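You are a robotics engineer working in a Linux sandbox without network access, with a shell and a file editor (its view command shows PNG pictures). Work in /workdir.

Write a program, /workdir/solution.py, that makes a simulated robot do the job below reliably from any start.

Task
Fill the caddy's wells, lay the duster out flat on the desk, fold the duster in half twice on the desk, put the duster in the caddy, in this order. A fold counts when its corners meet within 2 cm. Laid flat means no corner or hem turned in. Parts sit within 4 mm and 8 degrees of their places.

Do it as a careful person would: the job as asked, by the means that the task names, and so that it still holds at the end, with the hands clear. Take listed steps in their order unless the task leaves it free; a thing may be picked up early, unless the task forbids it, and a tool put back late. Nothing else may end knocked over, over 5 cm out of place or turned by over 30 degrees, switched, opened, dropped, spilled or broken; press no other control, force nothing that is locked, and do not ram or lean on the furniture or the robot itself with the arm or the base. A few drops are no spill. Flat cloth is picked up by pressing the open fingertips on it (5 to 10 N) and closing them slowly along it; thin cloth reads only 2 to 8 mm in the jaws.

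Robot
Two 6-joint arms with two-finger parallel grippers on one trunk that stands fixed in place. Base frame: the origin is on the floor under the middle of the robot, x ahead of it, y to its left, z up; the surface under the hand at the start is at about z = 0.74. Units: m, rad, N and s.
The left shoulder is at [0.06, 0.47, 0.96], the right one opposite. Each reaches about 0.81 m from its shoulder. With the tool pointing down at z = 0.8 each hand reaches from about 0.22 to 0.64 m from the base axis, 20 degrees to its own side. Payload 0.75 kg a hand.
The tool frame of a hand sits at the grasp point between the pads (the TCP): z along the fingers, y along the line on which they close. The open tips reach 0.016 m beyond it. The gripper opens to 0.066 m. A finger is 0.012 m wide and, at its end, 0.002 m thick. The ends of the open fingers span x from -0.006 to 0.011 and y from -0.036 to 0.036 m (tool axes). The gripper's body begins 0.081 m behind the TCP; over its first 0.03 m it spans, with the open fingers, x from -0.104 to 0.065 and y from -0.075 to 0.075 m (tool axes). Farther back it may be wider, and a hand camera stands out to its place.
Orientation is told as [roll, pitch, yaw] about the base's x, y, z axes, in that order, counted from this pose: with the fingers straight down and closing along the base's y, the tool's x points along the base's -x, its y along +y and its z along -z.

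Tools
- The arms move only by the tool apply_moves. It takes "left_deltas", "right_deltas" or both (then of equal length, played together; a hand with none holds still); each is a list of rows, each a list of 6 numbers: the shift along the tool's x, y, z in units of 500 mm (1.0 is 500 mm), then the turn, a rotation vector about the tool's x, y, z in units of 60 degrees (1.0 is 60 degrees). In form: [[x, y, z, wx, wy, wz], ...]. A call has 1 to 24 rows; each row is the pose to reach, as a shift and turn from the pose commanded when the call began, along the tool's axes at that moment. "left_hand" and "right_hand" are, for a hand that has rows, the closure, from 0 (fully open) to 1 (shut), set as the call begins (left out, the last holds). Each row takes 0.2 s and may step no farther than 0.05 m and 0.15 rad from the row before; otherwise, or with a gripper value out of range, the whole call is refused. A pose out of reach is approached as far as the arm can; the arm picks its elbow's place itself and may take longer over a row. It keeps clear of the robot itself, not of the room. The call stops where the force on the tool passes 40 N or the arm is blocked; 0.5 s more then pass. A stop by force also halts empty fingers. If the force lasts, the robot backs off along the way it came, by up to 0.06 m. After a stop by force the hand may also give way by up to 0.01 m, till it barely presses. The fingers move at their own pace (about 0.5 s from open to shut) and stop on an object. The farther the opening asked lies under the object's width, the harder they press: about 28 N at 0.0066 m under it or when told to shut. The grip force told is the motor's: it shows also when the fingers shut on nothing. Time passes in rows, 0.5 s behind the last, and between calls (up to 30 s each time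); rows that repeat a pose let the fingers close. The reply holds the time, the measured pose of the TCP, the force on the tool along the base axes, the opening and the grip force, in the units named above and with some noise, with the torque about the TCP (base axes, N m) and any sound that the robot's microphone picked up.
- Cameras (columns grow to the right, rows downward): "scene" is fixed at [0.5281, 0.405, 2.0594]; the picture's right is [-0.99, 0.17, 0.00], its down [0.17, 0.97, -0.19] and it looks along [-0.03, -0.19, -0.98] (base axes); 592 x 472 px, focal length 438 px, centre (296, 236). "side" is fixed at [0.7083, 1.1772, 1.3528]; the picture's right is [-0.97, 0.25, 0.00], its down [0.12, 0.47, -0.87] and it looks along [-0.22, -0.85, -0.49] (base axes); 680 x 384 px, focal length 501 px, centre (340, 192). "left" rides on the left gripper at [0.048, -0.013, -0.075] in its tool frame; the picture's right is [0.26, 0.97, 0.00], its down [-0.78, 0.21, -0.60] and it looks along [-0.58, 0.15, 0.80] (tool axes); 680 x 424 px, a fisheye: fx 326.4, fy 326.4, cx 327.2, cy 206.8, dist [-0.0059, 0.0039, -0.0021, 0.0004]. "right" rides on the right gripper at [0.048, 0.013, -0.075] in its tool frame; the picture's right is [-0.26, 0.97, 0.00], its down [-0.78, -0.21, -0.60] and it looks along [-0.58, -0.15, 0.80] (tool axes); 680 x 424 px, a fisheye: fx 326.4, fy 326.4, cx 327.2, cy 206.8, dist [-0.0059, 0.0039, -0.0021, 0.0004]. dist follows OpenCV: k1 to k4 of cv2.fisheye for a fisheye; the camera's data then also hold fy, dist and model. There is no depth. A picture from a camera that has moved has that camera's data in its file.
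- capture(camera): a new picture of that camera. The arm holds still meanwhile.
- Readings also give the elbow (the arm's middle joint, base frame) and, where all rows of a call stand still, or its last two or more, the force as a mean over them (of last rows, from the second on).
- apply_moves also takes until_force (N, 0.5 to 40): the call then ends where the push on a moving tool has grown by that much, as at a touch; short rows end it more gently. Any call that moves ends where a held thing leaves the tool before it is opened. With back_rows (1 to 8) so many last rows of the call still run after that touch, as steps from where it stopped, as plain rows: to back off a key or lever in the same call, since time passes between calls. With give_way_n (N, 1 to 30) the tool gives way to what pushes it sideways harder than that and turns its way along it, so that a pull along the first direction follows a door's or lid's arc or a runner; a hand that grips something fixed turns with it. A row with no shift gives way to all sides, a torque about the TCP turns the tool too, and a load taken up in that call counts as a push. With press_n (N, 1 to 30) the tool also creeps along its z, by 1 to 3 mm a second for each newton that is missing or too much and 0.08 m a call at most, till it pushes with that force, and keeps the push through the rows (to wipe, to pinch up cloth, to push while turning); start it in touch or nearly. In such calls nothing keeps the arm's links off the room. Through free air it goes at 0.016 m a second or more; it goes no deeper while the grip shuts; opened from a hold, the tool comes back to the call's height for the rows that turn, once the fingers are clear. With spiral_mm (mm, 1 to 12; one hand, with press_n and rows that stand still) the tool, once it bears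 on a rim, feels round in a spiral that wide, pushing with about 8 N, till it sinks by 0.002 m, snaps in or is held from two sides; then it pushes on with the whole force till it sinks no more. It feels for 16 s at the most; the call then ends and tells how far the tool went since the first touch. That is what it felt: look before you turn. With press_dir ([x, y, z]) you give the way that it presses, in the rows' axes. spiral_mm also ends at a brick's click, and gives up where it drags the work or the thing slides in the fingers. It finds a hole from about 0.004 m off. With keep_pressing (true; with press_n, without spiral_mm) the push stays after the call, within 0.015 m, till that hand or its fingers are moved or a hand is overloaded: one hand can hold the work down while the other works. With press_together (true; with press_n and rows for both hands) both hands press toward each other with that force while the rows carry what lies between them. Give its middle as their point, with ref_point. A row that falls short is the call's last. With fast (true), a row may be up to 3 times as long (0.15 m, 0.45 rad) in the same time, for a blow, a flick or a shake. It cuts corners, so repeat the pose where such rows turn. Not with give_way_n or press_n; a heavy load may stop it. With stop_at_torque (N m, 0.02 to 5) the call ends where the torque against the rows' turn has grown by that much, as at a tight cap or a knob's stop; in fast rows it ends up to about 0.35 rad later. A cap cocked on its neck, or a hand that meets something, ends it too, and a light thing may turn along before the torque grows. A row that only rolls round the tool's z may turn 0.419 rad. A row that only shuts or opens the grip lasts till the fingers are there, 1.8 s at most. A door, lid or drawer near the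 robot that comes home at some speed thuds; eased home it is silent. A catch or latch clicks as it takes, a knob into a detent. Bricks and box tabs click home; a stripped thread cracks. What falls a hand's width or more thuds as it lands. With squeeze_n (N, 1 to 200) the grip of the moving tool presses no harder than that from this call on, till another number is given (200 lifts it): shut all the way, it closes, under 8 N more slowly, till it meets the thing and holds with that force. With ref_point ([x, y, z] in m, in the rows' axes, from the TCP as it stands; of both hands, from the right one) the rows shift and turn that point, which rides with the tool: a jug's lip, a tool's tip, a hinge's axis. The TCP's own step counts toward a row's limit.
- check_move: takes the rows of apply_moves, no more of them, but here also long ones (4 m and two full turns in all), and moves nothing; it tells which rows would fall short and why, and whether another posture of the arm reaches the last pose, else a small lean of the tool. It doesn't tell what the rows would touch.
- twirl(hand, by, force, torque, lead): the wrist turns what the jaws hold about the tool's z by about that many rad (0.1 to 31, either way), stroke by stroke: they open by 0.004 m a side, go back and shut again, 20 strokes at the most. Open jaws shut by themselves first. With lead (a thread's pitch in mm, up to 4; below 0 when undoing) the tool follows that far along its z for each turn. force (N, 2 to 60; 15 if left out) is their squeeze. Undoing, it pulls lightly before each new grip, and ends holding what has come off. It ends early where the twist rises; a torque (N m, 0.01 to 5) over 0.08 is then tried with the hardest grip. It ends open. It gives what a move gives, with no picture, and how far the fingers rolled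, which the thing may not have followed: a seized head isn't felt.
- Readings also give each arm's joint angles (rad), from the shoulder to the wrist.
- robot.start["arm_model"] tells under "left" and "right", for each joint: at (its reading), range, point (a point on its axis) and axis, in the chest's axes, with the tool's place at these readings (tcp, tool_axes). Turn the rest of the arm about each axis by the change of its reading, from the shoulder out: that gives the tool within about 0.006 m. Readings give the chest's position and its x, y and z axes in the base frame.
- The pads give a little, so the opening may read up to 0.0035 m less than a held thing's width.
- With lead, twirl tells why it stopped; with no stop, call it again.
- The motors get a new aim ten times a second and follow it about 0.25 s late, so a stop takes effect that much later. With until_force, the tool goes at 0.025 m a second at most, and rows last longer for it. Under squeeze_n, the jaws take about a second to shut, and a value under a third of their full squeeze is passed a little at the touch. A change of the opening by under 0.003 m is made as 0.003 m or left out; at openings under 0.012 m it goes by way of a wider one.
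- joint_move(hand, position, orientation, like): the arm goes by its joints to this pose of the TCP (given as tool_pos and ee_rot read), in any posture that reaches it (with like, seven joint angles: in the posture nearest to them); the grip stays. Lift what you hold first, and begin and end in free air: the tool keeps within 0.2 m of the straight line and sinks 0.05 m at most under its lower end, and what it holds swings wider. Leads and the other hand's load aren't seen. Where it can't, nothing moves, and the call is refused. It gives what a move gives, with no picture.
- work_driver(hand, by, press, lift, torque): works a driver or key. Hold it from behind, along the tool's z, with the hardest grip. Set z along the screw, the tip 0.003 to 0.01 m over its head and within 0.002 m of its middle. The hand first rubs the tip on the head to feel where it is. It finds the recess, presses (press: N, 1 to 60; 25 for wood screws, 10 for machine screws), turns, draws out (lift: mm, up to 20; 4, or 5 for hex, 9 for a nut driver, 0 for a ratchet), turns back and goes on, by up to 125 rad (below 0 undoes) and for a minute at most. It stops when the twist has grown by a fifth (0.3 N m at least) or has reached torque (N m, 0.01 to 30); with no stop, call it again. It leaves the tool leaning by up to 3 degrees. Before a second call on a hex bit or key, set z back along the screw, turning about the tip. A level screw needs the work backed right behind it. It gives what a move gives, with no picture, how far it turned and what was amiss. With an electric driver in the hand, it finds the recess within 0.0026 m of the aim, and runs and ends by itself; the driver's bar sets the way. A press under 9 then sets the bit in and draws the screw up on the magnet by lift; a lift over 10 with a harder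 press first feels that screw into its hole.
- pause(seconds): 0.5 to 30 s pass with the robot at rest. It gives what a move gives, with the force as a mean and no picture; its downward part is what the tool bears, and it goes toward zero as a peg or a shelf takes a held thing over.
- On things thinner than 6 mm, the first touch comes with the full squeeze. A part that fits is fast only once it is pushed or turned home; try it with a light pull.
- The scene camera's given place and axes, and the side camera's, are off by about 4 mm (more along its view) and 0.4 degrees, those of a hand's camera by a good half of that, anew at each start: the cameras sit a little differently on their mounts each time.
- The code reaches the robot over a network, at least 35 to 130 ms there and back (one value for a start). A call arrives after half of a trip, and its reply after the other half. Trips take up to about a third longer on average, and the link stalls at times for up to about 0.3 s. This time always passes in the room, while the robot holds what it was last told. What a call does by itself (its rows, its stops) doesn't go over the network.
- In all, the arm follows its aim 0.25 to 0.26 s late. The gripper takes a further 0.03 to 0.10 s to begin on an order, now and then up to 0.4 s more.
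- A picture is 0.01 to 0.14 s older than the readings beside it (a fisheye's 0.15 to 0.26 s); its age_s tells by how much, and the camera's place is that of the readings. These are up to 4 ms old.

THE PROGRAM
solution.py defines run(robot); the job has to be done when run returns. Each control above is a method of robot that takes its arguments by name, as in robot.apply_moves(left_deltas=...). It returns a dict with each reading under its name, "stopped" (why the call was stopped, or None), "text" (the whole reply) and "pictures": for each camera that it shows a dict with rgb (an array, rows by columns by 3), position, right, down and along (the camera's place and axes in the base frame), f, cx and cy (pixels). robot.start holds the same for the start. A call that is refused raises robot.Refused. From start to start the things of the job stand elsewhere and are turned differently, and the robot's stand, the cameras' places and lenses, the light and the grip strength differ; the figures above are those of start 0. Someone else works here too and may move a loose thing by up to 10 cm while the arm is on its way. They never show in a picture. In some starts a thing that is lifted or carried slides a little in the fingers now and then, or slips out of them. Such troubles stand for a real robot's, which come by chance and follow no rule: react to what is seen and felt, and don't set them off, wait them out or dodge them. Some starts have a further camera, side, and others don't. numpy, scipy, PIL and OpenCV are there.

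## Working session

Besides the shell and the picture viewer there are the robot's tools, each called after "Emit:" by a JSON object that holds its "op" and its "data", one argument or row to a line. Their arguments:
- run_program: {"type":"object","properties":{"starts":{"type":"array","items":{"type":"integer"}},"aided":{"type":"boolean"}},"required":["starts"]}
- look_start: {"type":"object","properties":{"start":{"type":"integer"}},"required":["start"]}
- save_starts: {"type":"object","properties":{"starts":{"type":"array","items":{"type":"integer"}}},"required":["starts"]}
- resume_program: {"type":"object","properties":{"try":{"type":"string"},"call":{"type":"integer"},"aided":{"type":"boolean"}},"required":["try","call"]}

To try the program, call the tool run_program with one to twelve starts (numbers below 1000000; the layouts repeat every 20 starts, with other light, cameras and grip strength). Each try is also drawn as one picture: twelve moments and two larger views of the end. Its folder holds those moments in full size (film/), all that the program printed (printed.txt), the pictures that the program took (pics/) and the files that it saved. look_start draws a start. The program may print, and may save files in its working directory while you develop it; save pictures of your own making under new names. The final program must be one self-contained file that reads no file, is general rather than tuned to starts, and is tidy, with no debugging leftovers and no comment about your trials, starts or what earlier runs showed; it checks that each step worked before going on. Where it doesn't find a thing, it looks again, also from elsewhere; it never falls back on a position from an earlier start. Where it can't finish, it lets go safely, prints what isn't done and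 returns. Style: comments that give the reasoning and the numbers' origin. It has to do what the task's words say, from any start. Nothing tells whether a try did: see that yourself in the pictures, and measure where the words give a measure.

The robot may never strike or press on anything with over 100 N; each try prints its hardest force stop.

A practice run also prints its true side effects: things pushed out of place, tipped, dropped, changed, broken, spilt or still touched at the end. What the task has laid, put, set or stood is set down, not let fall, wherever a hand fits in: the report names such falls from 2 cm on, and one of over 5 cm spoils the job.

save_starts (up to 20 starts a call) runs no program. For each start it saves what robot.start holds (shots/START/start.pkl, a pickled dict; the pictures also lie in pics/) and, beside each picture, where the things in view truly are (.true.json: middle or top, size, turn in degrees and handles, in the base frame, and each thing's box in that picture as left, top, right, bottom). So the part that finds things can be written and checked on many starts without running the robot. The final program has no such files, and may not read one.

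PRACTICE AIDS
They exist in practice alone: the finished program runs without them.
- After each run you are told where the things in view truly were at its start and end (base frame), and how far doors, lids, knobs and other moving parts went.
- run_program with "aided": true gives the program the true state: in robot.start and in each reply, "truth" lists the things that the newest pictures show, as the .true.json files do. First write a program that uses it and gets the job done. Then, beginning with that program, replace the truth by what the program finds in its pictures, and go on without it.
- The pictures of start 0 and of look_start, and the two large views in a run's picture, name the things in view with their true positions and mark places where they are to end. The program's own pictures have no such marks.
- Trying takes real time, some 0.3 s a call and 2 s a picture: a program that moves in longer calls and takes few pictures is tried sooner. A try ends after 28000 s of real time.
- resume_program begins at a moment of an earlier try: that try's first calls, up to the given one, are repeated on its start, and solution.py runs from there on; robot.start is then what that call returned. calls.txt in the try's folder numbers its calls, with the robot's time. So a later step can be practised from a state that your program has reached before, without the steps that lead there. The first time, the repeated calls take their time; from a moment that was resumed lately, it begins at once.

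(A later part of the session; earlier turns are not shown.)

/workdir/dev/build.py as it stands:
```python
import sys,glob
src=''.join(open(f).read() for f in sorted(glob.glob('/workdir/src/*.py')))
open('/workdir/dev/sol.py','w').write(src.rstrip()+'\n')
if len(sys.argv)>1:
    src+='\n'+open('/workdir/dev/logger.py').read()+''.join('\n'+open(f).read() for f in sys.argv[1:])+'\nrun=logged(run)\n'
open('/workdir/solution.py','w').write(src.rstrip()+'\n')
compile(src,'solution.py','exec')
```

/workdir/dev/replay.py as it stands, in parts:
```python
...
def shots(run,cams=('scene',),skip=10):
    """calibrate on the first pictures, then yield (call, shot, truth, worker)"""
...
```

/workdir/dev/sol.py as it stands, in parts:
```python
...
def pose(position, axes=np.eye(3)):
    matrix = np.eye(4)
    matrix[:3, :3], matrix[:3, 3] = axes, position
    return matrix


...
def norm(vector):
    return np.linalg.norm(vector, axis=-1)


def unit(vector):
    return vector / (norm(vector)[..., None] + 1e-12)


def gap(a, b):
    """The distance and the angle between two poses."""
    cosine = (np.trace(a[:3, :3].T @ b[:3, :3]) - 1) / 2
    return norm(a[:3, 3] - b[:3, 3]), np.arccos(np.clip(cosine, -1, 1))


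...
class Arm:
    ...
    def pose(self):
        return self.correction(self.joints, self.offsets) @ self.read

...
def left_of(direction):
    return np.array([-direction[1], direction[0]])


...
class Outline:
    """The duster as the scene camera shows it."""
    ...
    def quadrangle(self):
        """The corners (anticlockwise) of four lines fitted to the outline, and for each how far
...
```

View /workdir/a.png

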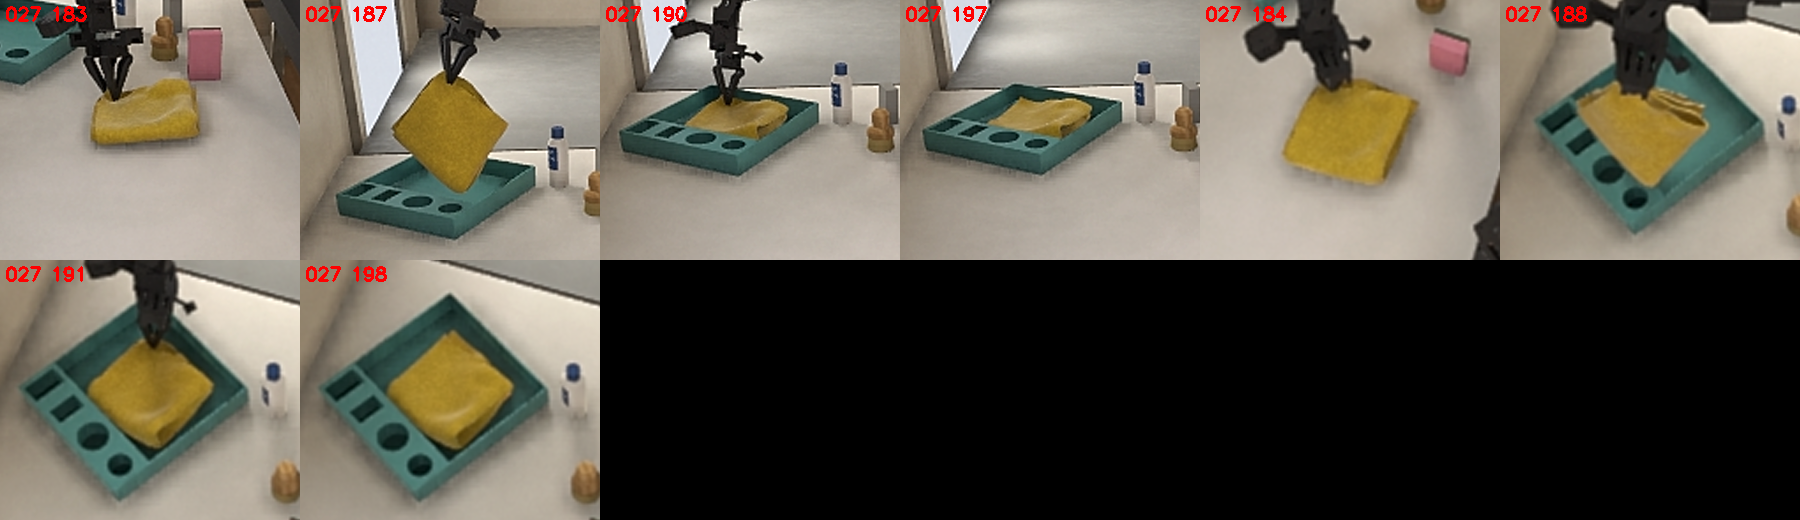

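```bash
cd /workdir/dev && python3 build.py && cat > t_flat.py <<'E'
from replay import *
import glob,os
rows=[]
for run in sys.argv[1:]:
    last=None
    for i,shot,T,w in shots(run):
        if sol.gap(w.left.pose,sol.pose([.13,.23,1.08]))[0]>.06 or sol.gap(w.right.pose,sol.pose([.13,-.23,1.08]))[0]>.06: continue
        d=T['duster']
        if d['lies_open']<.9: continue
        o=sol.Outline(shot); c,short=o.quadrangle()
        if c is None: continue
        j=np.argmin(c.sum(1)); c=np.roll(c,-j,0); short=np.roll(short,-j)
        k=np.array(d['own_corners']); k=k[[sol.norm(k[:,:2]-x).argmin() for x in c]]
        ts=sol.norm((k-np.roll(k,-1,0))[:,:2]); s=sol.norm(c-np.roll(c,-1,0))
        # how far the outline dips inside its four lines
        P=o.points; dip=np.min([(P-a)@sol.left_of(sol.unit(b-a)) for a,b in zip(c,np.roll(c,-1,0))],0)
        rows.append((run,i,d['lies_open'],o.area/.313**2,s,short,ts,k[:,2]-.74,d['top_z']-.74,dip.max()))
pickle.dump(rows,open('flat.pkl','wb'))
E
timeout 570 python3 t_flat.py $(cd ../runs; ls -d 019_* 020_*) && python3 - <<'E'
import pickle,numpy as np
R=pickle.load(open('/workdir/dev/flat.pkl','rb')); m=lambda v:' '.join('%3d'%round(x*1000) for x in np.atleast_1d(v))
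seen=set()
for r in sorted(R,key=lambda r:r[4].min()):
    key=(r[0],tuple((r[6]*1000//4).astype(int)))
    if key in seen: continue
    seen.add(key); print(r[0][9:].ljust(3),'%3d'%r[1],'%.2f a%.3f'%(r[2],r[3]),'S',m(r[4]),'sh',m(r[5].max()),'dip',m(r[9]),'| T',m(r[6].min()),'z',m(r[7].max()),m(r[8]))
E
```

```text
131  95 0.91 a0.897 S 315 299 253 316 sh  18 dip  14 | T 254 z   5  31
100 295 0.92 a0.917 S 324 296 262 319 sh  11 dip   7 | T 238 z   7  32
166  69 0.91 a0.898 S 262 298 310 314 sh  16 dip  12 | T 261 z  10  34
131 115 0.95 a0.919 S 319 312 264 311 sh  14 dip   9 | T 277 z   8  32
177  70 0.93 a0.935 S 273 312 310 313 sh   8 dip   6 | T 276 z   7  29
166  76 0.94 a0.927 S 274 297 317 314 sh  13 dip   9 | T 270 z  10  34
149 222 0.91 a0.902 S 276 312 280 312 sh   2 dip   2 | T 248 z  13  18
137 110 0.96 a0.973 S 287 316 323 313 sh  34 dip  23 | T 264 z   6  23
166  83 0.97 a0.956 S 291 295 319 313 sh  11 dip   7 | T 283 z  12  27
186  69 0.96 a0.962 S 296 300 312 315 sh  12 dip   9 | T 282 z  11  28
177 111 0.97 a0.978 S 297 313 315 312 sh   9 dip   8 | T 290 z   8  17
129  91 0.99 a0.972 S 298 311 312 307 sh   9 dip   6 | T 307 z   5  10
120  82 0.99 a0.981 S 313 305 301 315 sh   8 dip   6 | T 303 z   7  14
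117  58 0.97 a0.975 S 302 310 312 307 sh   9 dip   6 | T 306 z   9   9
129  98 1.00 a0.978 S 310 308 312 302 sh   8 dip   5 | T 309 z   5   9
129 105 1.00 a0.977 S 308 308 313 302 sh  10 dip   7 | T 309 z   5   9
131 122 1.00 a0.976 S 312 311 305 303 sh   6 dip   5 | T 305 z   8  13
117 122 0.98 a0.984 S 303 307 310 317 sh   8 dip   5 | T 302 z  10  10
180  69 0.97 a0.971 S 303 305 310 309 sh  10 dip   8 | T 298 z  12  12
100  64 0.98 a0.985 S 304 306 311 314 sh   8 dip   6 | T 301 z   7  11
191 101 1.00 a0.987 S 310 309 314 304 sh   8 dip   6 | T 311 z   7   8
129  64 1.00 a0.978 S 311 304 307 311 sh   7 dip   5 | T 305 z   5  11
191  94 0.99 a0.984 S 310 307 313 304 sh   8 dip   6 | T 311 z   7   8
169  66 0.99 a0.999 S 318 305 308 315 sh   8 dip   5 | T 307 z   6  11
140  64 1.00 a1.003 S 316 305 311 316 sh   7 dip   5 | T 307 z   9  12
206  70 0.99 a0.984 S 311 306 305 313 sh  10 dip   7 | T 301 z  21  21
160  66 0.97 a0.983 S 306 305 310 314 sh   9 dip   7 | T 302 z   7   8
117 115 0.98 a0.984 S 305 307 309 316 sh   7 dip   5 | T 302 z  10  10
191 124 0.99 a0.982 S 305 314 308 310 sh  11 dip   9 | T 305 z  12  12
129  71 1.00 a0.985 S 310 312 305 309 sh   6 dip   5 | T 311 z   6   9
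137 132 1.00 a1.008 S 315 305 314 318 sh   9 dip   6 | T 303 z  23  23
106  94 0.98 a0.993 S 308 315 314 306 sh   6 dip   6 | T 303 z  13  13
171 133 1.00 a1.005 S 315 314 313 306 sh   7 dip   5 | T 311 z   9  11
189  66 1.00 a1.002 S 317 306 308 314 sh   6 dip   4 | T 308 z   5   8
171  75 0.99 a0.977 S 307 308 309 309 sh   9 dip   6 | T 305 z  13  13
166 105 1.00 a0.993 S 307 313 315 310 sh   8 dip   6 | T 306 z  13  13
109  64 1.00 a1.009 S 316 307 313 315 sh   5 dip   4 | T 306 z   5  11
200  68 1.00 a0.992 S 307 307 311 314 sh   7 dip   5 | T 300 z   9   9
126 255 1.00 a0.995 S 307 312 314 311 sh   7 dip   5 | T 303 z  16  16
106  73 1.00 a1.012 S 316 315 307 314 sh   6 dip   4 | T 311 z  13  13
171 156 1.00 a0.999 S 307 315 312 311 sh   7 dip   5 | T 306 z  11  13
111 116 1.00 a1.003 S 315 312 315 307 sh   6 dip   4 | T 308 z  13  13
106 108 1.00 a1.007 S 315 316 312 307 sh   6 dip   5 | T 308 z  13  13
120 103 1.00 a0.987 S 308 310 308 314 sh   8 dip   6 | T 308 z   8  13
109 228 0.99 a1.017 S 308 314 320 315 sh  11 dip   8 | T 303 z  26  26
177  92 0.99 a0.998 S 308 316 313 310 sh   7 dip   5 | T 307 z   7  10
106  66 0.99 a1.003 S 313 311 308 315 sh   6 dip   5 | T 309 z  12  12
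140 181 1.00 a1.009 S 312 317 314 308 sh   7 dip   4 | T 305 z  10  11
126  91 0.99 a0.990 S 308 314 309 309 sh   8 dip   5 | T 307 z  11  11
171 111 1.00 a1.004 S 312 313 315 309 sh   7 dip   5 | T 311 z  13  13
149  64 1.00 a1.012 S 317 309 312 316 sh   6 dip   3 | T 307 z   5   9
100  71 0.98 a1.007 S 315 315 313 309 sh   7 dip   5 | T 309 z   7   7
197  88 1.00 a0.998 S 309 313 312 310 sh   5 dip   4 | T 308 z  13  13
111  74 1.00 a1.003 S 315 310 313 311 sh   6 dip   4 | T 310 z  13  13
111  67 1.00 a1.005 S 316 314 311 310 sh   6 dip   4 | T 313 z  13  13
149 244 1.00 a1.022 S 313 311 316 318 sh   5 dip   3 | T 307 z  11  13
137 256 1.00 a1.012 S 312 311 314 317 sh   6 dip   4 | T 306 z   8  11
149  71 1.00 a1.020 S 316 317 311 314 sh   6 dip   4 | T 313 z   5   9
109 235 1.00 a1.012 S 312 315 317 311 sh   7 dip   5 | T 304 z  27  27
149 251 1.00 a1.023 S 316 316 315 312 sh   5 dip   4 | T 313 z   9  12
109  71 1.00 a1.022 S 316 317 313 313 sh   6 dip   4 | T 314 z   5   9
```

```bash
cd /workdir && wc -l src/*.py && cat src/00_head.py src/10_geometry.py src/20_arms.py
```

```text
     7 src/00_head.py
   101 src/10_geometry.py
   241 src/20_arms.py
   189 src/30_camera.py
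    50 src/35_solids.py
   193 src/40_survey.py
   113 src/45_outline.py
   188 src/47_things.py
   119 src/50_worker.py
   158 src/60_caddy.py
   305 src/65_fill.py
   185 src/70_pinch.py
   157 src/75_duster.py
   119 src/78_fold.py
  2125 total
"""Fill the caddy's wells, spread the duster, fold it twice and lay it in the caddy."""
import itertools

import cv2
import numpy as np
from scipy.spatial.transform import Rotation

# ---------------------------------------------------------------------------------------------
# Geometry. Poses are 4 x 4 matrices, lengths are in m, angles in rad.
# ---------------------------------------------------------------------------------------------
UP = np.array([0.0, 0.0, 1.0])
DOWN_AXES = np.diag([-1.0, 1.0, -1.0])      # the tool's axes at roll = pitch = yaw = 0
DESK_Z = 0.74


class Trouble(Exception):
    """A step can't be done; the text tells which."""


def turn(vector):
    return cv2.Rodrigues(np.asarray(vector, float))[0]


def turn_vector(matrix):
    return Rotation.from_matrix(matrix).as_rotvec()


def about_z(angle):
    c, s = np.cos(angle), np.sin(angle)
    return np.array([[c, -s, 0], [s, c, 0], [0, 0, 1]])


def about_y(angle):
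    c, s = np.cos(angle), np.sin(angle)
    return np.array([[c, 0, s], [0, 1, 0], [-s, 0, c]])


def pose(position, axes=np.eye(3)):
    matrix = np.eye(4)
    matrix[:3, :3], matrix[:3, 3] = axes, position
    return matrix


def nudge(six):
    """The pose of a small shift and rotation vector."""
    return pose(six[:3], turn(six[3:]))


def on_desk(place):
    """The pose of a thing that stands on the desk at (x, y, yaw)."""
    return pose([place[0], place[1], DESK_Z], about_z(place[2]))


def inverse(matrix):
    return pose(-matrix[:3, :3].T @ matrix[:3, 3], matrix[:3, :3].T)


def carry(matrix, points):
    return np.asarray(points, float) @ matrix[:3, :3].T + matrix[:3, 3]


def shifted(matrix, shift):
    return pose(matrix[:3, 3] + shift, matrix[:3, :3])


def tool_axes(yaw, lean=0.0):
    """Fingers down, leaning their tips toward the heading yaw; they close across that heading."""
    return about_z(yaw) @ about_y(-lean) @ DOWN_AXES


def wrap(angle):
    return (angle + np.pi) % (2 * np.pi) - np.pi


def heading(vector):
    return np.arctan2(vector[1], vector[0])


def toward(angle):
    return np.array([np.cos(angle), np.sin(angle)])


def norm(vector):
    return np.linalg.norm(vector, axis=-1)


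def unit(vector):
    return vector / (norm(vector)[..., None] + 1e-12)


def gap(a, b):
    """The distance and the angle between two poses."""
    cosine = (np.trace(a[:3, :3].T @ b[:3, :3]) - 1) / 2
    return norm(a[:3, 3] - b[:3, 3]), np.arccos(np.clip(cosine, -1, 1))


def between(a, b, part):
    spin = turn_vector(b[:3, :3] @ a[:3, :3].T)
    return pose(a[:3, 3] + part * (b[:3, 3] - a[:3, 3]), turn(part * spin) @ a[:3, :3])


def line(a, b, step=0.03, count=None):
    """The poses of a straight move from a (left out) to b."""
    distance, angle = gap(a, b)
    count = count or max(1, int(np.ceil(max(distance / step, angle / 0.11))))
    return [between(a, b, k / count) for k in range(1, count + 1)]


# ---------------------------------------------------------------------------------------------
# The arms. The links' lengths and the joints' ranges are those of robot.start["arm_model"].
# ---------------------------------------------------------------------------------------------
UPPER_ARM, UPPER_ARM_KINK, FOREARM, HAND_LENGTH = 0.3059, 0.1965, 0.3, 0.2
JOINT_LOW = np.array([-3.0, -1.75, 0.33, -2.95, -1.75, -2.95])   # the elbow stays a little bent
JOINT_HIGH = np.array([3.0, 1.17, 3.0, 2.95, 2.1, 2.95])
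FULL_OPENING = 0.066
TIP_LENGTH = 0.016                          # from the TCP to the fingers' ends


class Arm:
    """One arm. Its joint angles are counted as the right arm's; the left one is its mirror."""

    def __init__(self, name):
        self.name = name
        self.side = 1 if name == "left" else -1
        self.signs = np.array([-self.side, 1, 1, -self.side, 1, -self.side])
        self.shoulder = np.array([0.06, 0.47 * self.side, 0.96])
        self.offsets = np.zeros(6)          # true minus read angles, found by the Survey
        self.aim = None                     # the pose that was last commanded
        self.aim_joints = None
        self.drift = np.zeros((2, 6))       # what lag() lacks, for falling and rising angles

    def note(self, reply):
        angles = np.array(reply[self.name + "_joint angles"])
        self.joints = angles[[0, 1, 3, 4, 5, 6]] * self.signs
        axes = Rotation.from_euler("xyz", reply[self.name + "_ee_rot"]).as_matrix() @ DOWN_AXES
        self.read = pose(reply[self.name + "_tool_pos"], axes)
        self.width = reply[self.name + "_width"]
        self.force = np.array(reply[self.name + "_force"])

    def links(self, joints):
        """The elbow's place, the wrist's place and the tool's pose."""
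        base = about_z(joints[0])
        forearm = base @ about_y(joints[1] + joints[2])
        axes = forearm @ about_z(joints[3]) @ about_y(joints[4]) @ about_z(joints[5])
        elbow = self.shoulder + UPPER_ARM * (base @ about_y(joints[1] + UPPER_ARM_KINK))[:, 2]
        wrist = elbow + FOREARM * forearm[:, 2]
        return elbow, wrist, pose(wrist + HAND_LENGTH * axes[:, 2], axes)

    def forward(self, joints):
        return self.links(joints)[2]

    def solve(self, target):
        """The true joint angles for a tool pose (elbow up, wrist bent down), or None."""
        reach = target[:3, 3] - HAND_LENGTH * target[:3, 2] - self.shoulder
        cosine = (reach @ reach - UPPER_ARM ** 2 - FOREARM ** 2) / (2 * UPPER_ARM * FOREARM)
        if abs(cosine) > 1:
            return None
        bend = np.arccos(cosine)
        rise = np.arctan2(norm(reach[:2]), reach[2]) - np.arctan2(
            FOREARM * np.sin(bend), UPPER_ARM + FOREARM * cosine)
        wrist = (about_z(heading(reach)) @ about_y(rise + bend)).T @ target[:3, :3]
        joints = np.array([heading(reach), rise - UPPER_ARM_KINK, bend + UPPER_ARM_KINK,
                           heading(wrist[:, 2]), np.arccos(np.clip(wrist[2, 2], -1, 1)),
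                           np.arctan2(wrist[2, 1], -wrist[2, 0])])
        read = joints - self.offsets
        return joints if np.all((read > JOINT_LOW) & (read < JOINT_HIGH)) else None

    def reaches(self, *targets):
        """Whether the arm can go through these poses with a spare bend in elbow and wrist."""
        last = None
        for target in targets:
            joints = self.solve(target)
            if joints is None or joints[2] < 0.48 or joints[4] < 0.3:
                return False
            if last is not None and np.abs(joints - last)[[3, 5]].max() > 2.2:
                return False                # the wrist would have to pass its end stop
            last = joints
        return True

    def over(self, target, z):
        """That pose raised to z, and drawn in if the arm is too short for it there (or None)."""
        inward = np.r_[unit((self.shoulder - target[:3, 3])[:2]), 0]
        raised = (shifted(target, UP * max(z - target[2, 3], 0) + inward * draw)
                  for draw in np.arange(0, 0.15, 0.01))
        return next((where for where in raised if self.reaches(where)), None)

    def arc(self, a, b, step=0.03):
        """The poses from a (left out) to b when all joints turn evenly; all are in reach."""
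        first, last = self.solve(a), self.solve(b)
        if first is None or last is None:
            return line(a, b, step)
        count = max(len(line(a, b, step)), int(np.abs(last - first).max() / 0.13) + 1)
        return [self.forward(joints) for joints in np.linspace(first, last, count + 1)[1:]]

    def correction(self, joints, offsets):
        """What turns a pose that is read at these angles into the true one."""
        return self.forward(joints + offsets) @ inverse(self.forward(joints))

    @property
    def pose(self):
        return self.correction(self.joints, self.offsets) @ self.read

    def lag(self, joints, way):
        """How far each joint rests from its command after turning this way (+1 or -1).

        Measured in free air: the shoulder sags and sticks the more, the farther the wrist is out.
        """
        out = norm((self.links(joints)[1] - self.shoulder)[:2])
        falling = np.array([0.002, 0.004 + 0.085 * out, 0.013, 0.002, 0.006, 0.006])
        rising = np.array([-0.002, -0.017 + 0.05 * out, -0.0045, -0.002, -0.002, -0.006])
        return np.where(way > 0, rising + self.drift[1], falling + self.drift[0])

    def commands(self, path, dead=0.0008):
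        """Joint commands, a row for each true pose, that lead each joint by its friction."""
        at = self.solve(self.pose)
        at = self.joints if at is None else at - self.offsets
        command, rows = self.aim_joints, []
        self.ways = np.zeros(6)
        for target in path:
            if target is not None:
                joints = self.solve(target)
                if joints is None:
                    raise Trouble(f"the {self.name} arm can't reach {target[:3, 3].round(2)}")
                joints = joints - self.offsets
                moves = np.abs(joints - at) > dead
                self.ways = np.where(moves, np.sign(joints - at), self.ways)
                command = np.where(moves, joints - self.lag(joints, joints - at), command)
                at = np.where(moves, joints, at)
            rows.append(command)
        self.goal_joints = at
        return rows

    def learn(self):
        """After a move in free air, take up part of what each joint has missed its goal by."""
        at = self.solve(self.pose)
        if at is not None:
            miss = np.clip(at - self.offsets - self.goal_joints, -0.008, 0.008)
            for row, way in enumerate((-1, 1)):
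                self.drift[row] += np.where(self.ways == way, 0.75 * miss, 0)
            self.drift = np.clip(self.drift, -0.02, 0.02)


class Body:
    """Moves the arms to true poses."""

    def __init__(self, robot):
        self.robot = robot
        self.left, self.right = Arm("left"), Arm("right")
        self.arms = (self.left, self.right)
        self.note(robot.start)
        for arm in self.arms:
            arm.aim, arm.aim_joints = arm.read, arm.joints

    def note(self, reply):
        for arm in self.arms:
            arm.note(reply)
        return reply["stopped"]

    def swing(self, arm, target):
        """Go by the joints, through free air. This also makes the commanded pose known anew."""
        commanded, arm.aim_joints = arm.aim_joints, arm.joints
        joints = arm.commands([target], dead=-1)[0]
        aim = arm.forward(joints)
        angles = Rotation.from_matrix(aim[:3, :3] @ DOWN_AXES).as_euler("xyz")
        try:
            stopped = self.note(self.robot.joint_move(
                hand=arm.name, position=aim[:3, 3].tolist(), orientation=angles.tolist(),
                like=np.insert(joints * arm.signs, 2, 0.0).tolist()))
        except self.robot.Refused:
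            arm.aim_joints = commanded
            return self.follow({arm: arm.arc(arm.pose, target)})
        arm.aim, arm.aim_joints = (arm.read, arm.joints) if stopped else (aim, joints)
        return stopped

    def follow(self, paths, openings=None, rest=0, free=False, **options):
        """Lead the hands through true poses, one a row (None: stay). Tells why it was stopped."""
        length = max(map(len, paths.values())) + rest
        stopped = self.play({arm: arm.commands(path + [None] * (length - len(path)))
                             for arm, path in paths.items()}, openings, **options)
        if free and not stopped:
            for arm in paths:
                arm.learn()
        return stopped

    def press(self, depths):
        """Lower the commands of hands that rest on something, so that they bear on it harder."""
        aims = {arm: arm.solve(shifted(arm.aim, -UP * depth)) for arm, depth in depths.items()}
        return self.play({arm: [arm.aim_joints if aim is None else aim] * 2
                          for arm, aim in aims.items()})

    def play(self, commands, openings=None, **options):
        """Send rows of joint commands."""
        joints = {arm: [arm.aim_joints] + rows for arm, rows in commands.items()}
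        rows = {arm: [] for arm in commands}
        for k in range(max(map(len, commands.values()))):
            # A row may step 0.05 m and 0.15 rad; longer steps are split, for both hands alike.
            for parts in itertools.count(1):
                pieces = {arm: np.linspace(q[k], q[k + 1], parts + 1) for arm, q in joints.items()}
                steps = [gap(arm.forward(a), arm.forward(b))
                         for arm, piece in pieces.items() for a, b in zip(piece, piece[1:])]
                if np.all(np.array(steps) < [0.048, 0.145]):
                    break
            for arm, piece in pieces.items():
                rows[arm] += list(piece[1:])
        for first in range(0, len(rows[arm]), 24):
            call, aims = dict(options), {}
            for arm in commands:
                aims[arm] = [arm.forward(q) for q in rows[arm][first:first + 24]]
                steps = [inverse(arm.aim) @ aim for aim in aims[arm]]
                call[arm.name + "_deltas"] = [
                    np.r_[s[:3, 3] / 0.5, turn_vector(s[:3, :3]) / (np.pi / 3)].tolist()
                    for s in steps]
                if first == 0 and openings and arm in openings:
                    call[arm.name + "_hand"] = float(np.clip(1 - openings[arm] / FULL_OPENING, 0, 1))
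            stopped = self.note(self.robot.apply_moves(**call))
            for arm in commands:
                if stopped:                 # the robot then commands the pose that it reads
                    arm.aim, arm.aim_joints = arm.read, arm.joints
                else:
                    arm.aim, arm.aim_joints = aims[arm][-1], rows[arm][first:first + 24][-1]
            if stopped:
                return stopped
        return None

    def go(self, targets, step=0.03, **options):
        """Move the hands in straight lines, arriving together."""
        count = max(len(line(arm.pose, target, step)) for arm, target in targets.items())
        return self.follow({arm: line(arm.pose, target, count=count)
                            for arm, target in targets.items()}, **options)

    def settle(self, targets, within=0.001, tries=3, **options):
        """Move in free air, and correct the move until the hands are there."""
        for _ in range(tries):
            stopped = self.go(targets, rest=1, free=True, **options)
            misses = [gap(arm.pose, target) for arm, target in targets.items()]
            if stopped or all(d < within and a < 0.006 + 4 * within for d, a in misses):
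                break
        return stopped

    def sink(self, arm, target, by=0.012):
        """Come down to a pose from above. Each joint then turns the same way as the last time, and
        as it will farther down, so that its friction is the same and what learn() took up holds."""
        above = shifted(target, UP * by)
        return self.go({arm: above}) or self.follow({arm: line(above, target, by / 3)}, rest=1, free=True)

    def grip(self, openings, rows=1, **options):
        return self.follow({arm: [None] * rows for arm in openings}, openings, **options)
```

```bash
cd /workdir && cat src/70_pinch.py src/75_duster.py
```

```text
# ---------------------------------------------------------------------------------------------
# Holding cloth. A hand's state is told as a key: its fingertips' x, y and height over the desk,
# its yaw, and the level rotation vector by which it is swung from hanging straight down.
# ---------------------------------------------------------------------------------------------
TIP = np.array([0.0025, 0, TIP_LENGTH])     # the middle of the fingers' ends, which are 17 mm long
INSET = 0.015                               # a pinch's middle is this far from a corner
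HOVER = pose(-UP * 0.07)                    # from here a hand's camera sees the hem sharply


def hand_at(key):
    axes = turn([*key[4:], 0]) @ tool_axes(key[3])
    return pose(key[:3] + UP * (DESK_Z + 0.0085 * abs(axes[2, 0])) - axes @ TIP, axes)


def key_of(hand):
    swing = unit(np.cross(hand[:3, 2], UP)) * np.arccos(np.clip(-hand[2, 2], -1, 1))
    tip = carry(hand, TIP) - UP * (DESK_Z + 0.0085 * abs(hand[2, 0]))
    return np.r_[tip, heading(-turn(-swing) @ hand[:3, 0]), swing[:2]]


class Pinch:
    """One finger bears on the cloth, the other on the desk beside it. As they close, the inner one
    draws all layers against the outer one, and they buckle up between the pads."""
    DEPTHS = {1: 0.028, 2: 0.032, 4: 0.042}     # of the inner finger from the edge, by layers

    def __init__(self, arm, edge, inward, layers, yaw, lean):
        self.arm, self.edge, self.inward, self.yaw, self.lean = arm, edge, inward, yaw, lean
        self.depth = self.DEPTHS[layers]
        self.opening = self.depth + 0.011
        self.roll = np.arcsin(layers * LAYER / self.opening)        # so that both touch
        self.marks = [edge + 0.008 * inward]    # where the hand's camera is to find the outline
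        self.shift = np.zeros(2)            # from the scene camera's cloth to the hand camera's

    def hand(self, height):
        tips = np.r_[self.edge + self.shift + self.inward * (self.depth - self.opening / 2), height]
        axes = turn(np.r_[-left_of(self.inward), 0] * self.roll) @ tool_axes(self.yaw, self.lean)
        return hand_at(np.r_[tips, key_of(pose((0, 0, 0), axes))[3:]])

    def in_reach(self):
        return self.arm.reaches(self.hand(0) @ HOVER, self.hand(0.02), self.hand(0), self.hand(-0.025))


class Pincher(Porter):
    def plan_pinch(self, arm, ways, layers, ahead=None):
        """The best (cost, Pinch) of the ways (cost, point on the edge, direction into the cloth).
        With ahead, the hand has to face that way."""
        best, solids = (np.inf, None), self.obstacles()
        for (extra, edge, inward), side in itertools.product(ways, (-1, 1)):
            yaw = heading(inward) + side * np.pi / 2
            if ahead is not None and toward(yaw) @ ahead <= 0:
                continue
            if desk_margin(self.survey.desk, edge - 0.011 * inward) < 0.006:
                continue
            for lean in np.arange(0, 0.76, 0.05):
                pinch = Pinch(arm, edge, inward, layers, yaw, lean)
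                if pinch.in_reach():
                    hands = [pinch.hand(0) @ HOVER, pinch.hand(0.02), pinch.hand(0)]
                    room = clearance(hand_points(pinch.opening), hands, solids)
                    cost = extra + lean + 0.1 * arm.solve(hands[2])[5] ** 2 + max(0.025 - room, 0) * 40
                    if room > 0.008 and cost < best[0]:
                        best = cost, pinch
                    if room > 0.025:
                        break
        return best

    def plan_corner(self, arm, tip, ahead=None, best_way=None):
        """A corner can be taken from any side between its two hems' normals."""
        ways = []
        for angle in heading(tip.inward) + np.linspace(-np.pi / 4, np.pi / 4, 5):
            along = left_of(toward(angle))
            cost = 0.5 * abs(wrap(angle - heading(tip.inward if best_way is None else best_way)))
            ways.append((cost, tip.xy + along * (along @ tip.inward) * np.sqrt(2) * INSET, toward(angle)))
        return self.plan_pinch(arm, ways, 1, ahead)

    def look_closely(self, arm, places, *search):
        """How far the outline at these places is from where the scene camera saw it, as this hand has it."""
        shot = self.survey.shoot(arm)
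        shot.hide(self.others())
        shifts = [self.cloth.shift_seen(shot, self.survey.desk, place, *search) for place in places]
        return None if any(shift is None for shift in shifts) else np.mean(shifts, 0)

    def take(self, *pinches):
        """Pinch the cloth. Tells whether each hand holds it; if not, none does."""
        self.body.grip({pinch.arm: pinch.opening for pinch in pinches})
        for pinch in pinches:
            self.travel(pinch.arm, pinch.hand(0) @ HOVER)
            shift = self.look_closely(pinch.arm, pinch.marks)
            if shift is None:
                return False
            pinch.shift = shift
            for _ in range(4):
                pinch.lean += 0 if pinch.in_reach() else 0.04
            if not pinch.in_reach():
                return False
        self.body.settle({pinch.arm: pinch.hand(0.024) for pinch in pinches}, 0.003, 2)
        # An arm yields by about 4.5 mm/N at 1 m from its shoulder. With its friction, the 5 to
        # 10 N that are needed read as 11 N.
        soft = {p.arm: 0.0045 * norm(p.edge - p.arm.shoulder[:2]) ** 2 for p in pinches}
        self.body.go({p.arm: p.hand(0.006 - 5 * soft[p.arm]) for p in pinches}, step=0.008, rest=1)
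        for _ in range(4):
            if any(abs(arm.force[2] - 11) > 2.5 for arm in soft):
                self.body.press({arm: np.clip((11 - arm.force[2]) * soft[arm], -0.006, 0.01) for arm in soft})
        self.pressed(pinches)
        for _ in range(3):                  # the robot may stop the fingers as they rub on the desk
            if not self.body.grip({arm: 0 for arm in soft}, rows=3, squeeze_n=60) or max(
                    arm.width for arm in soft) < 0.015:
                break
            self.body.press({arm: np.clip((11 - arm.force[2]) * soft[arm], -0.006, 0.015) for arm in soft})
        if self.holding(soft):
            return True
        self.let_go(soft)
        return False

    def pressed(self, pinches):
        pass

    @staticmethod
    def holding(arms):
        """One layer reads about 2.5 mm, shut empty fingers 0."""
        return all(0.0008 < arm.width < 0.025 for arm in arms)

    def cloth_ways(self, keys, starts, step):
        """The poses through keys (x, y, height, yaw) for each arm, all reaching them together.
        Where an arm is too short, its hand swings outward."""
        tracks = {}
        for arm in keys:
            track = np.vstack([key_of(starts[arm])] + [np.r_[key, 0, 0][:6] for key in keys[arm]])
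            out = np.array([heading(key[:2] - arm.shoulder[:2]) for key in track])
            track[:, 3] = out + wrap(track[:, 3] - out)
            track[1:, 3] = np.clip(track[1:, 3], out[1:] - 2.6, out[1:] + 2.6)
            tracks[arm] = track
        steps = np.abs(np.diff(list(tracks.values()), axis=1))
        marks = np.r_[0, np.cumsum(np.maximum(norm(steps[..., :3]) / step, norm(steps[..., 3:]) / 0.12).max(0) + 1e-6)]
        rows, ways = np.linspace(0, marks[-1], int(marks[-1]) + 2)[1:], {}
        for arm, track in tracks.items():
            track = np.array([np.interp(rows, marks, column) for column in track.T]).T
            outward = np.array([[0, 0, 0, 0, *-left_of(unit(key[:2] - arm.shoulder[:2]))] for key in track])
            needs = [next((swing for swing in np.arange(0, 1.6, 0.04) if arm.reaches(hand_at(key + swing * out))), None)
                     for key, out in zip(track, outward)]
            if None in needs:
                return None
            needs = (np.array(needs) - 0.07 * np.abs(rows[:, None] - rows)).max(1)
            ways[arm] = [hand_at(key) for key in track + needs[:, None] * outward]
            if any(arm.solve(hand) is None for hand in ways[arm]):
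                return None
        return ways

    def lead(self, keys, step=0.025, rest=1):
        """Take held cloth through keys. Tells whether it got there with the cloth still held."""
        ways = self.cloth_ways(keys, {arm: arm.pose for arm in keys}, step)
        for _ in range(3 if ways else 0):
            stopped = self.body.follow(ways, rest=rest)
            if not stopped or "force" in stopped or not self.holding(keys):
                return not stopped and self.holding(keys)
            # The robot takes thin cloth that settles in the jaws for lost, and stops.
            row = np.argmin(sum(norm(np.array(way)[:, :3, 3] - arm.pose[:3, 3]) for arm, way in ways.items()))
            ways = {arm: way[row:] for arm, way in ways.items()}
        return False

    def let_go(self, arms, away=(0, 0), rise=0.04):
        """Open a little and rise, drawing away so that the pinched flap sinks outward."""
        self.body.grip({arm: min(arm.width + 0.026, FULL_OPENING) for arm in arms})
        keys = {arm: [key_of(arm.pose)[:4] + [*away, up, 0] for up in (rise, 0.09)] for arm in arms}
        self.body.follow(self.cloth_ways(keys, {arm: arm.pose for arm in arms}, 0.02)
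                         or {arm: line(arm.pose, arm.over(arm.pose, 0.85)) for arm in arms})

    def give_up(self, arms):
        """Bring down what is still held, clear of the caddy, and let it go."""
        holders = [arm for arm in arms if self.holding([arm])]
        for arm in arms:
            if arm not in holders:
                self.let_go([arm])
                self.park(arm)
        keys = {arm: key_of(arm.pose)[:4] for arm in holders}
        if any(key[2] > 0.03 or key[1] < FLAT_Y - 0.2 for key in keys.values()):
            middle = np.mean([key[1] for key in keys.values()])
            for arm, (x, y, height, yaw) in keys.items():
                high = max(height, 0.3 * (y < FLAT_Y - 0.2))
                y_end = FLAT_Y + (y - middle if len(holders) > 1 else 0.1 * arm.side)
                keys[arm] = [[x, y, high, yaw], [0.53, y_end, high, yaw], [0.38, y_end, 0.012, yaw]]
            self.lead(keys)
        if holders:
            self.let_go(holders)


# ---------------------------------------------------------------------------------------------
# Spreading the duster
# ---------------------------------------------------------------------------------------------
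class Spreader(Pincher):
    def __init__(self, robot):
        super().__init__(robot)
        self.pulled = []                    # the tips that were pulled, so as to try others next
        self.areas = []                     # what the duster covered before each move
        self.turn_over = False

    @property
    def near_x(self):
        """The flat duster's near hem, with room before it for a finger on the desk, and for a hand."""
        return max(self.survey.desk[0] - DESK_SIZE[0] / 2 + 0.035, 0.315)

    def see_duster(self, layers=1):
        for _ in range(3):
            self.cloth = Outline(self.overview(), DESK_Z + layers * LAYER)
            if self.cloth.found:
                return
        raise Trouble("the duster isn't to be seen")

    def rectangle_seen(self):
        """The duster's corners, from near right on anticlockwise, if its outline has four clean ones."""
        corners, short = self.cloth.quadrangle()
        if corners is None or short.max() > 0.02:
            return None
        return np.roll(corners, -np.argmin(corners.sum(1)), 0)

    def lies_flat(self):
        corners = self.rectangle_seen()
        return (corners is not None and self.cloth.area > 0.95 * DUSTER_SIDE ** 2
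                and self.cloth.quadrangle()[1].max() < 0.012
                and np.abs(norm(corners - np.roll(corners, 1, 0)) - DUSTER_SIDE).max() < 0.02)

    def slide(self, goal, layers):
        """Draw the duster's middle to a goal with a fingertip. Cloth clings to cloth more than to
        the desk, so all layers come along. A pull in line with the middle doesn't turn it."""
        by, points = goal - self.cloth.middle, self.cloth.points
        spot = points[np.argmax(unit(points - self.cloth.middle) @ by)] - 0.035 * unit(by)
        for arm in sorted(self.body.arms, key=lambda arm: norm(spot + by / 2 - arm.shoulder[:2])):
            yaw, low = heading(spot - arm.shoulder[:2]), layers * LAYER - 0.006
            keys = [[*spot, 0.06, yaw], [*spot, low, yaw], [*(spot + by), low, yaw], [*(spot + by), 0.06, yaw]]
            ways = self.cloth_ways({arm: keys}, {arm: hand_at(np.r_[keys[0], 0, 0])}, 0.01)
            if ways and clearance(hand_points(0), ways[arm], self.obstacles()) > 0.008:
                self.body.grip({arm: 0})
                self.travel(arm, ways[arm][0])
                self.body.follow(ways)
                return True
        return False

    def hems(self):
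        """(doubt, tip, next tip) for the stretches of the outline that may be a hem from corner to corner."""
        found = []
        for a, b in itertools.permutations(self.cloth.tips, 2):
            outward, inward = self.cloth.bulge(a, b)
            length = norm(b.xy - a.xy)
            if 0.22 < length < DUSTER_SIDE + 0.02 and outward < 0.035:
                found.append((a.flaw + b.flaw + max(0.3 - length, 0) / 0.05 + (outward + inward) / 0.025, a, b))
        return found

    def plan_lift(self, most_doubt):
        """(Pinches at the two ends of a hem, the hem's length between them, whether it is on the
        duster's far side), or None."""
        best = (np.inf, None)
        for doubt, *tips in self.hems():
            right, left = sorted(tips, key=lambda tip: tip.xy[1])
            if doubt < most_doubt and left.xy[1] - right.xy[1] > 0.1:
                across = left_of(unit(tips[1].xy - tips[0].xy))
                plans = [self.plan_corner(arm, tip, other.xy - tip.xy, across)
                         for arm, tip, other in ((self.right, right, left), (self.left, left, right))]
                cost = doubt + 0.5 * (plans[0][0] + plans[1][0])
                if cost < best[0]:
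                    # The blurred tips lie about 3 mm inside the true corners.
                    held = [pinch.edge + pinch.depth * pinch.inward for _, pinch in plans]
                    insets = (held[0] - right.xy - held[1] + left.xy) @ unit(left.xy - right.xy)
                    best = cost, ([pinch for _, pinch in plans], DUSTER_SIDE - insets - 0.006, across[0] < 0)
        return best[1]

    def lift_and_lay(self, pinches, span, is_far):
        """Hang the duster up by a hem, and draw it out as it comes down on the desk.

        A hem that was turned in keeps a curl. If the curl is toward the desk it rolls under again,
        so when a lay has failed the next one turns the duster over. If the hands hold such a hem
        (it reads as two layers) they lay it at the far side, and the other one comes in reach.
        """
        if not self.take(*pinches):
            return
        arms = self.body.arms
        doubled = max(arm.width for arm in arms) > 0.0046
        outward = doubled or is_far != self.turn_over
        turned = outward != is_far
        self.turn_over = not (doubled or turned)
        self.laying(outward, turned)

        def keys(*marks):
            return {arm: [[x, FLAT_Y + arm.side * span / 2, height, -arm.side * np.pi / 2] for x, height in marks]
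                    for arm in arms}

        # When turned over, the pinched flap rolls in unless the cloth is taut and is wiped outward.
        way, start = (1, 0.25) if outward else (-1, 0.66)
        end = 0.585 if outward else 0.32 if turned else self.near_x + 2 * INSET
        lift = keys((0.46, 0.3), (start + 0.08 * way, 0.34), (start, 0.32))
        for arm in arms:
            lift[arm].insert(0, key_of(arm.pose)[:4] + [0, 0, 0.08, 0])
        if self.lead(lift, 0.035, rest=3) and self.lead(keys(
                (start + 0.06 * way, 0.265), (start + 0.21 * way, 0.12), (end - 0.04 * way, 0.035), (end, 0.01)), 0.03):
            self.let_go(arms, (0.028 * way, 0), 0.005) if turned else self.let_go(arms, (0.015 * way, 0))
        else:
            self.give_up(arms)

    def laying(self, *args):
        pass

    def pull_corner(self, height):
        """Pull a tip away from the heap, which draws a hem straight; lifted high, it shakes folds
        out. The best place to pull it to is where the right hand can take it."""
        goals = np.array([[self.near_x + 0.07, FLAT_Y - 0.15], [0.42, 0.5], [0.62, 0.3]])
        options = []
        for tip, (k, goal) in itertools.product(self.cloth.tips, enumerate(goals)):
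            pull = min((goal - tip.xy) @ unit(tip.xy - self.cloth.middle), 0.25)
            again = sum(norm(tip.xy - before) < 0.03 for before in self.pulled)
            if pull > 0.03 or height > 0.1:
                options.append((0.6 * tip.flaw - 8 * pull + (k > 0) + 0.7 * again, tip, goal))
        for _, tip, goal in sorted(options, key=lambda option: option[0]):
            _, pinch = min((self.plan_corner(arm, tip) for arm in self.body.arms
                            if norm(goal - arm.shoulder[:2]) < 0.68), key=lambda plan: plan[0])
            if pinch:
                self.pulled.append(tip.xy)
                if self.take(pinch):
                    x, y, _, yaw = key_of(pinch.arm.pose)[:4]
                    start = np.array([x, y]) if height < 0.1 else goal + 0.28 * unit([0.47, FLAT_Y + 0.05] - goal)
                    end = yaw + wrap(heading(start - goal) - heading(tip.inward))
                    if self.lead({pinch.arm: [[x, y, 0.035, yaw], [*start, height, yaw],
                                              [*goal, 0.03, end], [*goal, 0.008, end]]}):
                        self.let_go([pinch.arm], 0.015 * unit(goal - start))
                    else:
                        self.give_up([pinch.arm])
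                return
        raise Trouble("no hand can take hold of the duster")

    def spread_more(self):
        """Make one move toward a flat duster."""
        share, short = self.cloth.area / DUSTER_SIDE ** 2, self.near_x - self.cloth.points[:, 0].min()
        if share > 0.78 and short > 0.012 and self.slide(self.cloth.middle + [short, 0], 1):
            return
        self.areas.append(share)
        if len(self.areas) > 2 and share < min(self.areas[-3] + 0.04, 0.7):
            self.areas.clear()
            return self.pull_corner(0.4)
        plan = self.plan_lift(4.2 + 0.4 * len(self.pulled))
        if plan:
            self.lift_and_lay(*plan)
        else:
            self.pull_corner(0.035)
```

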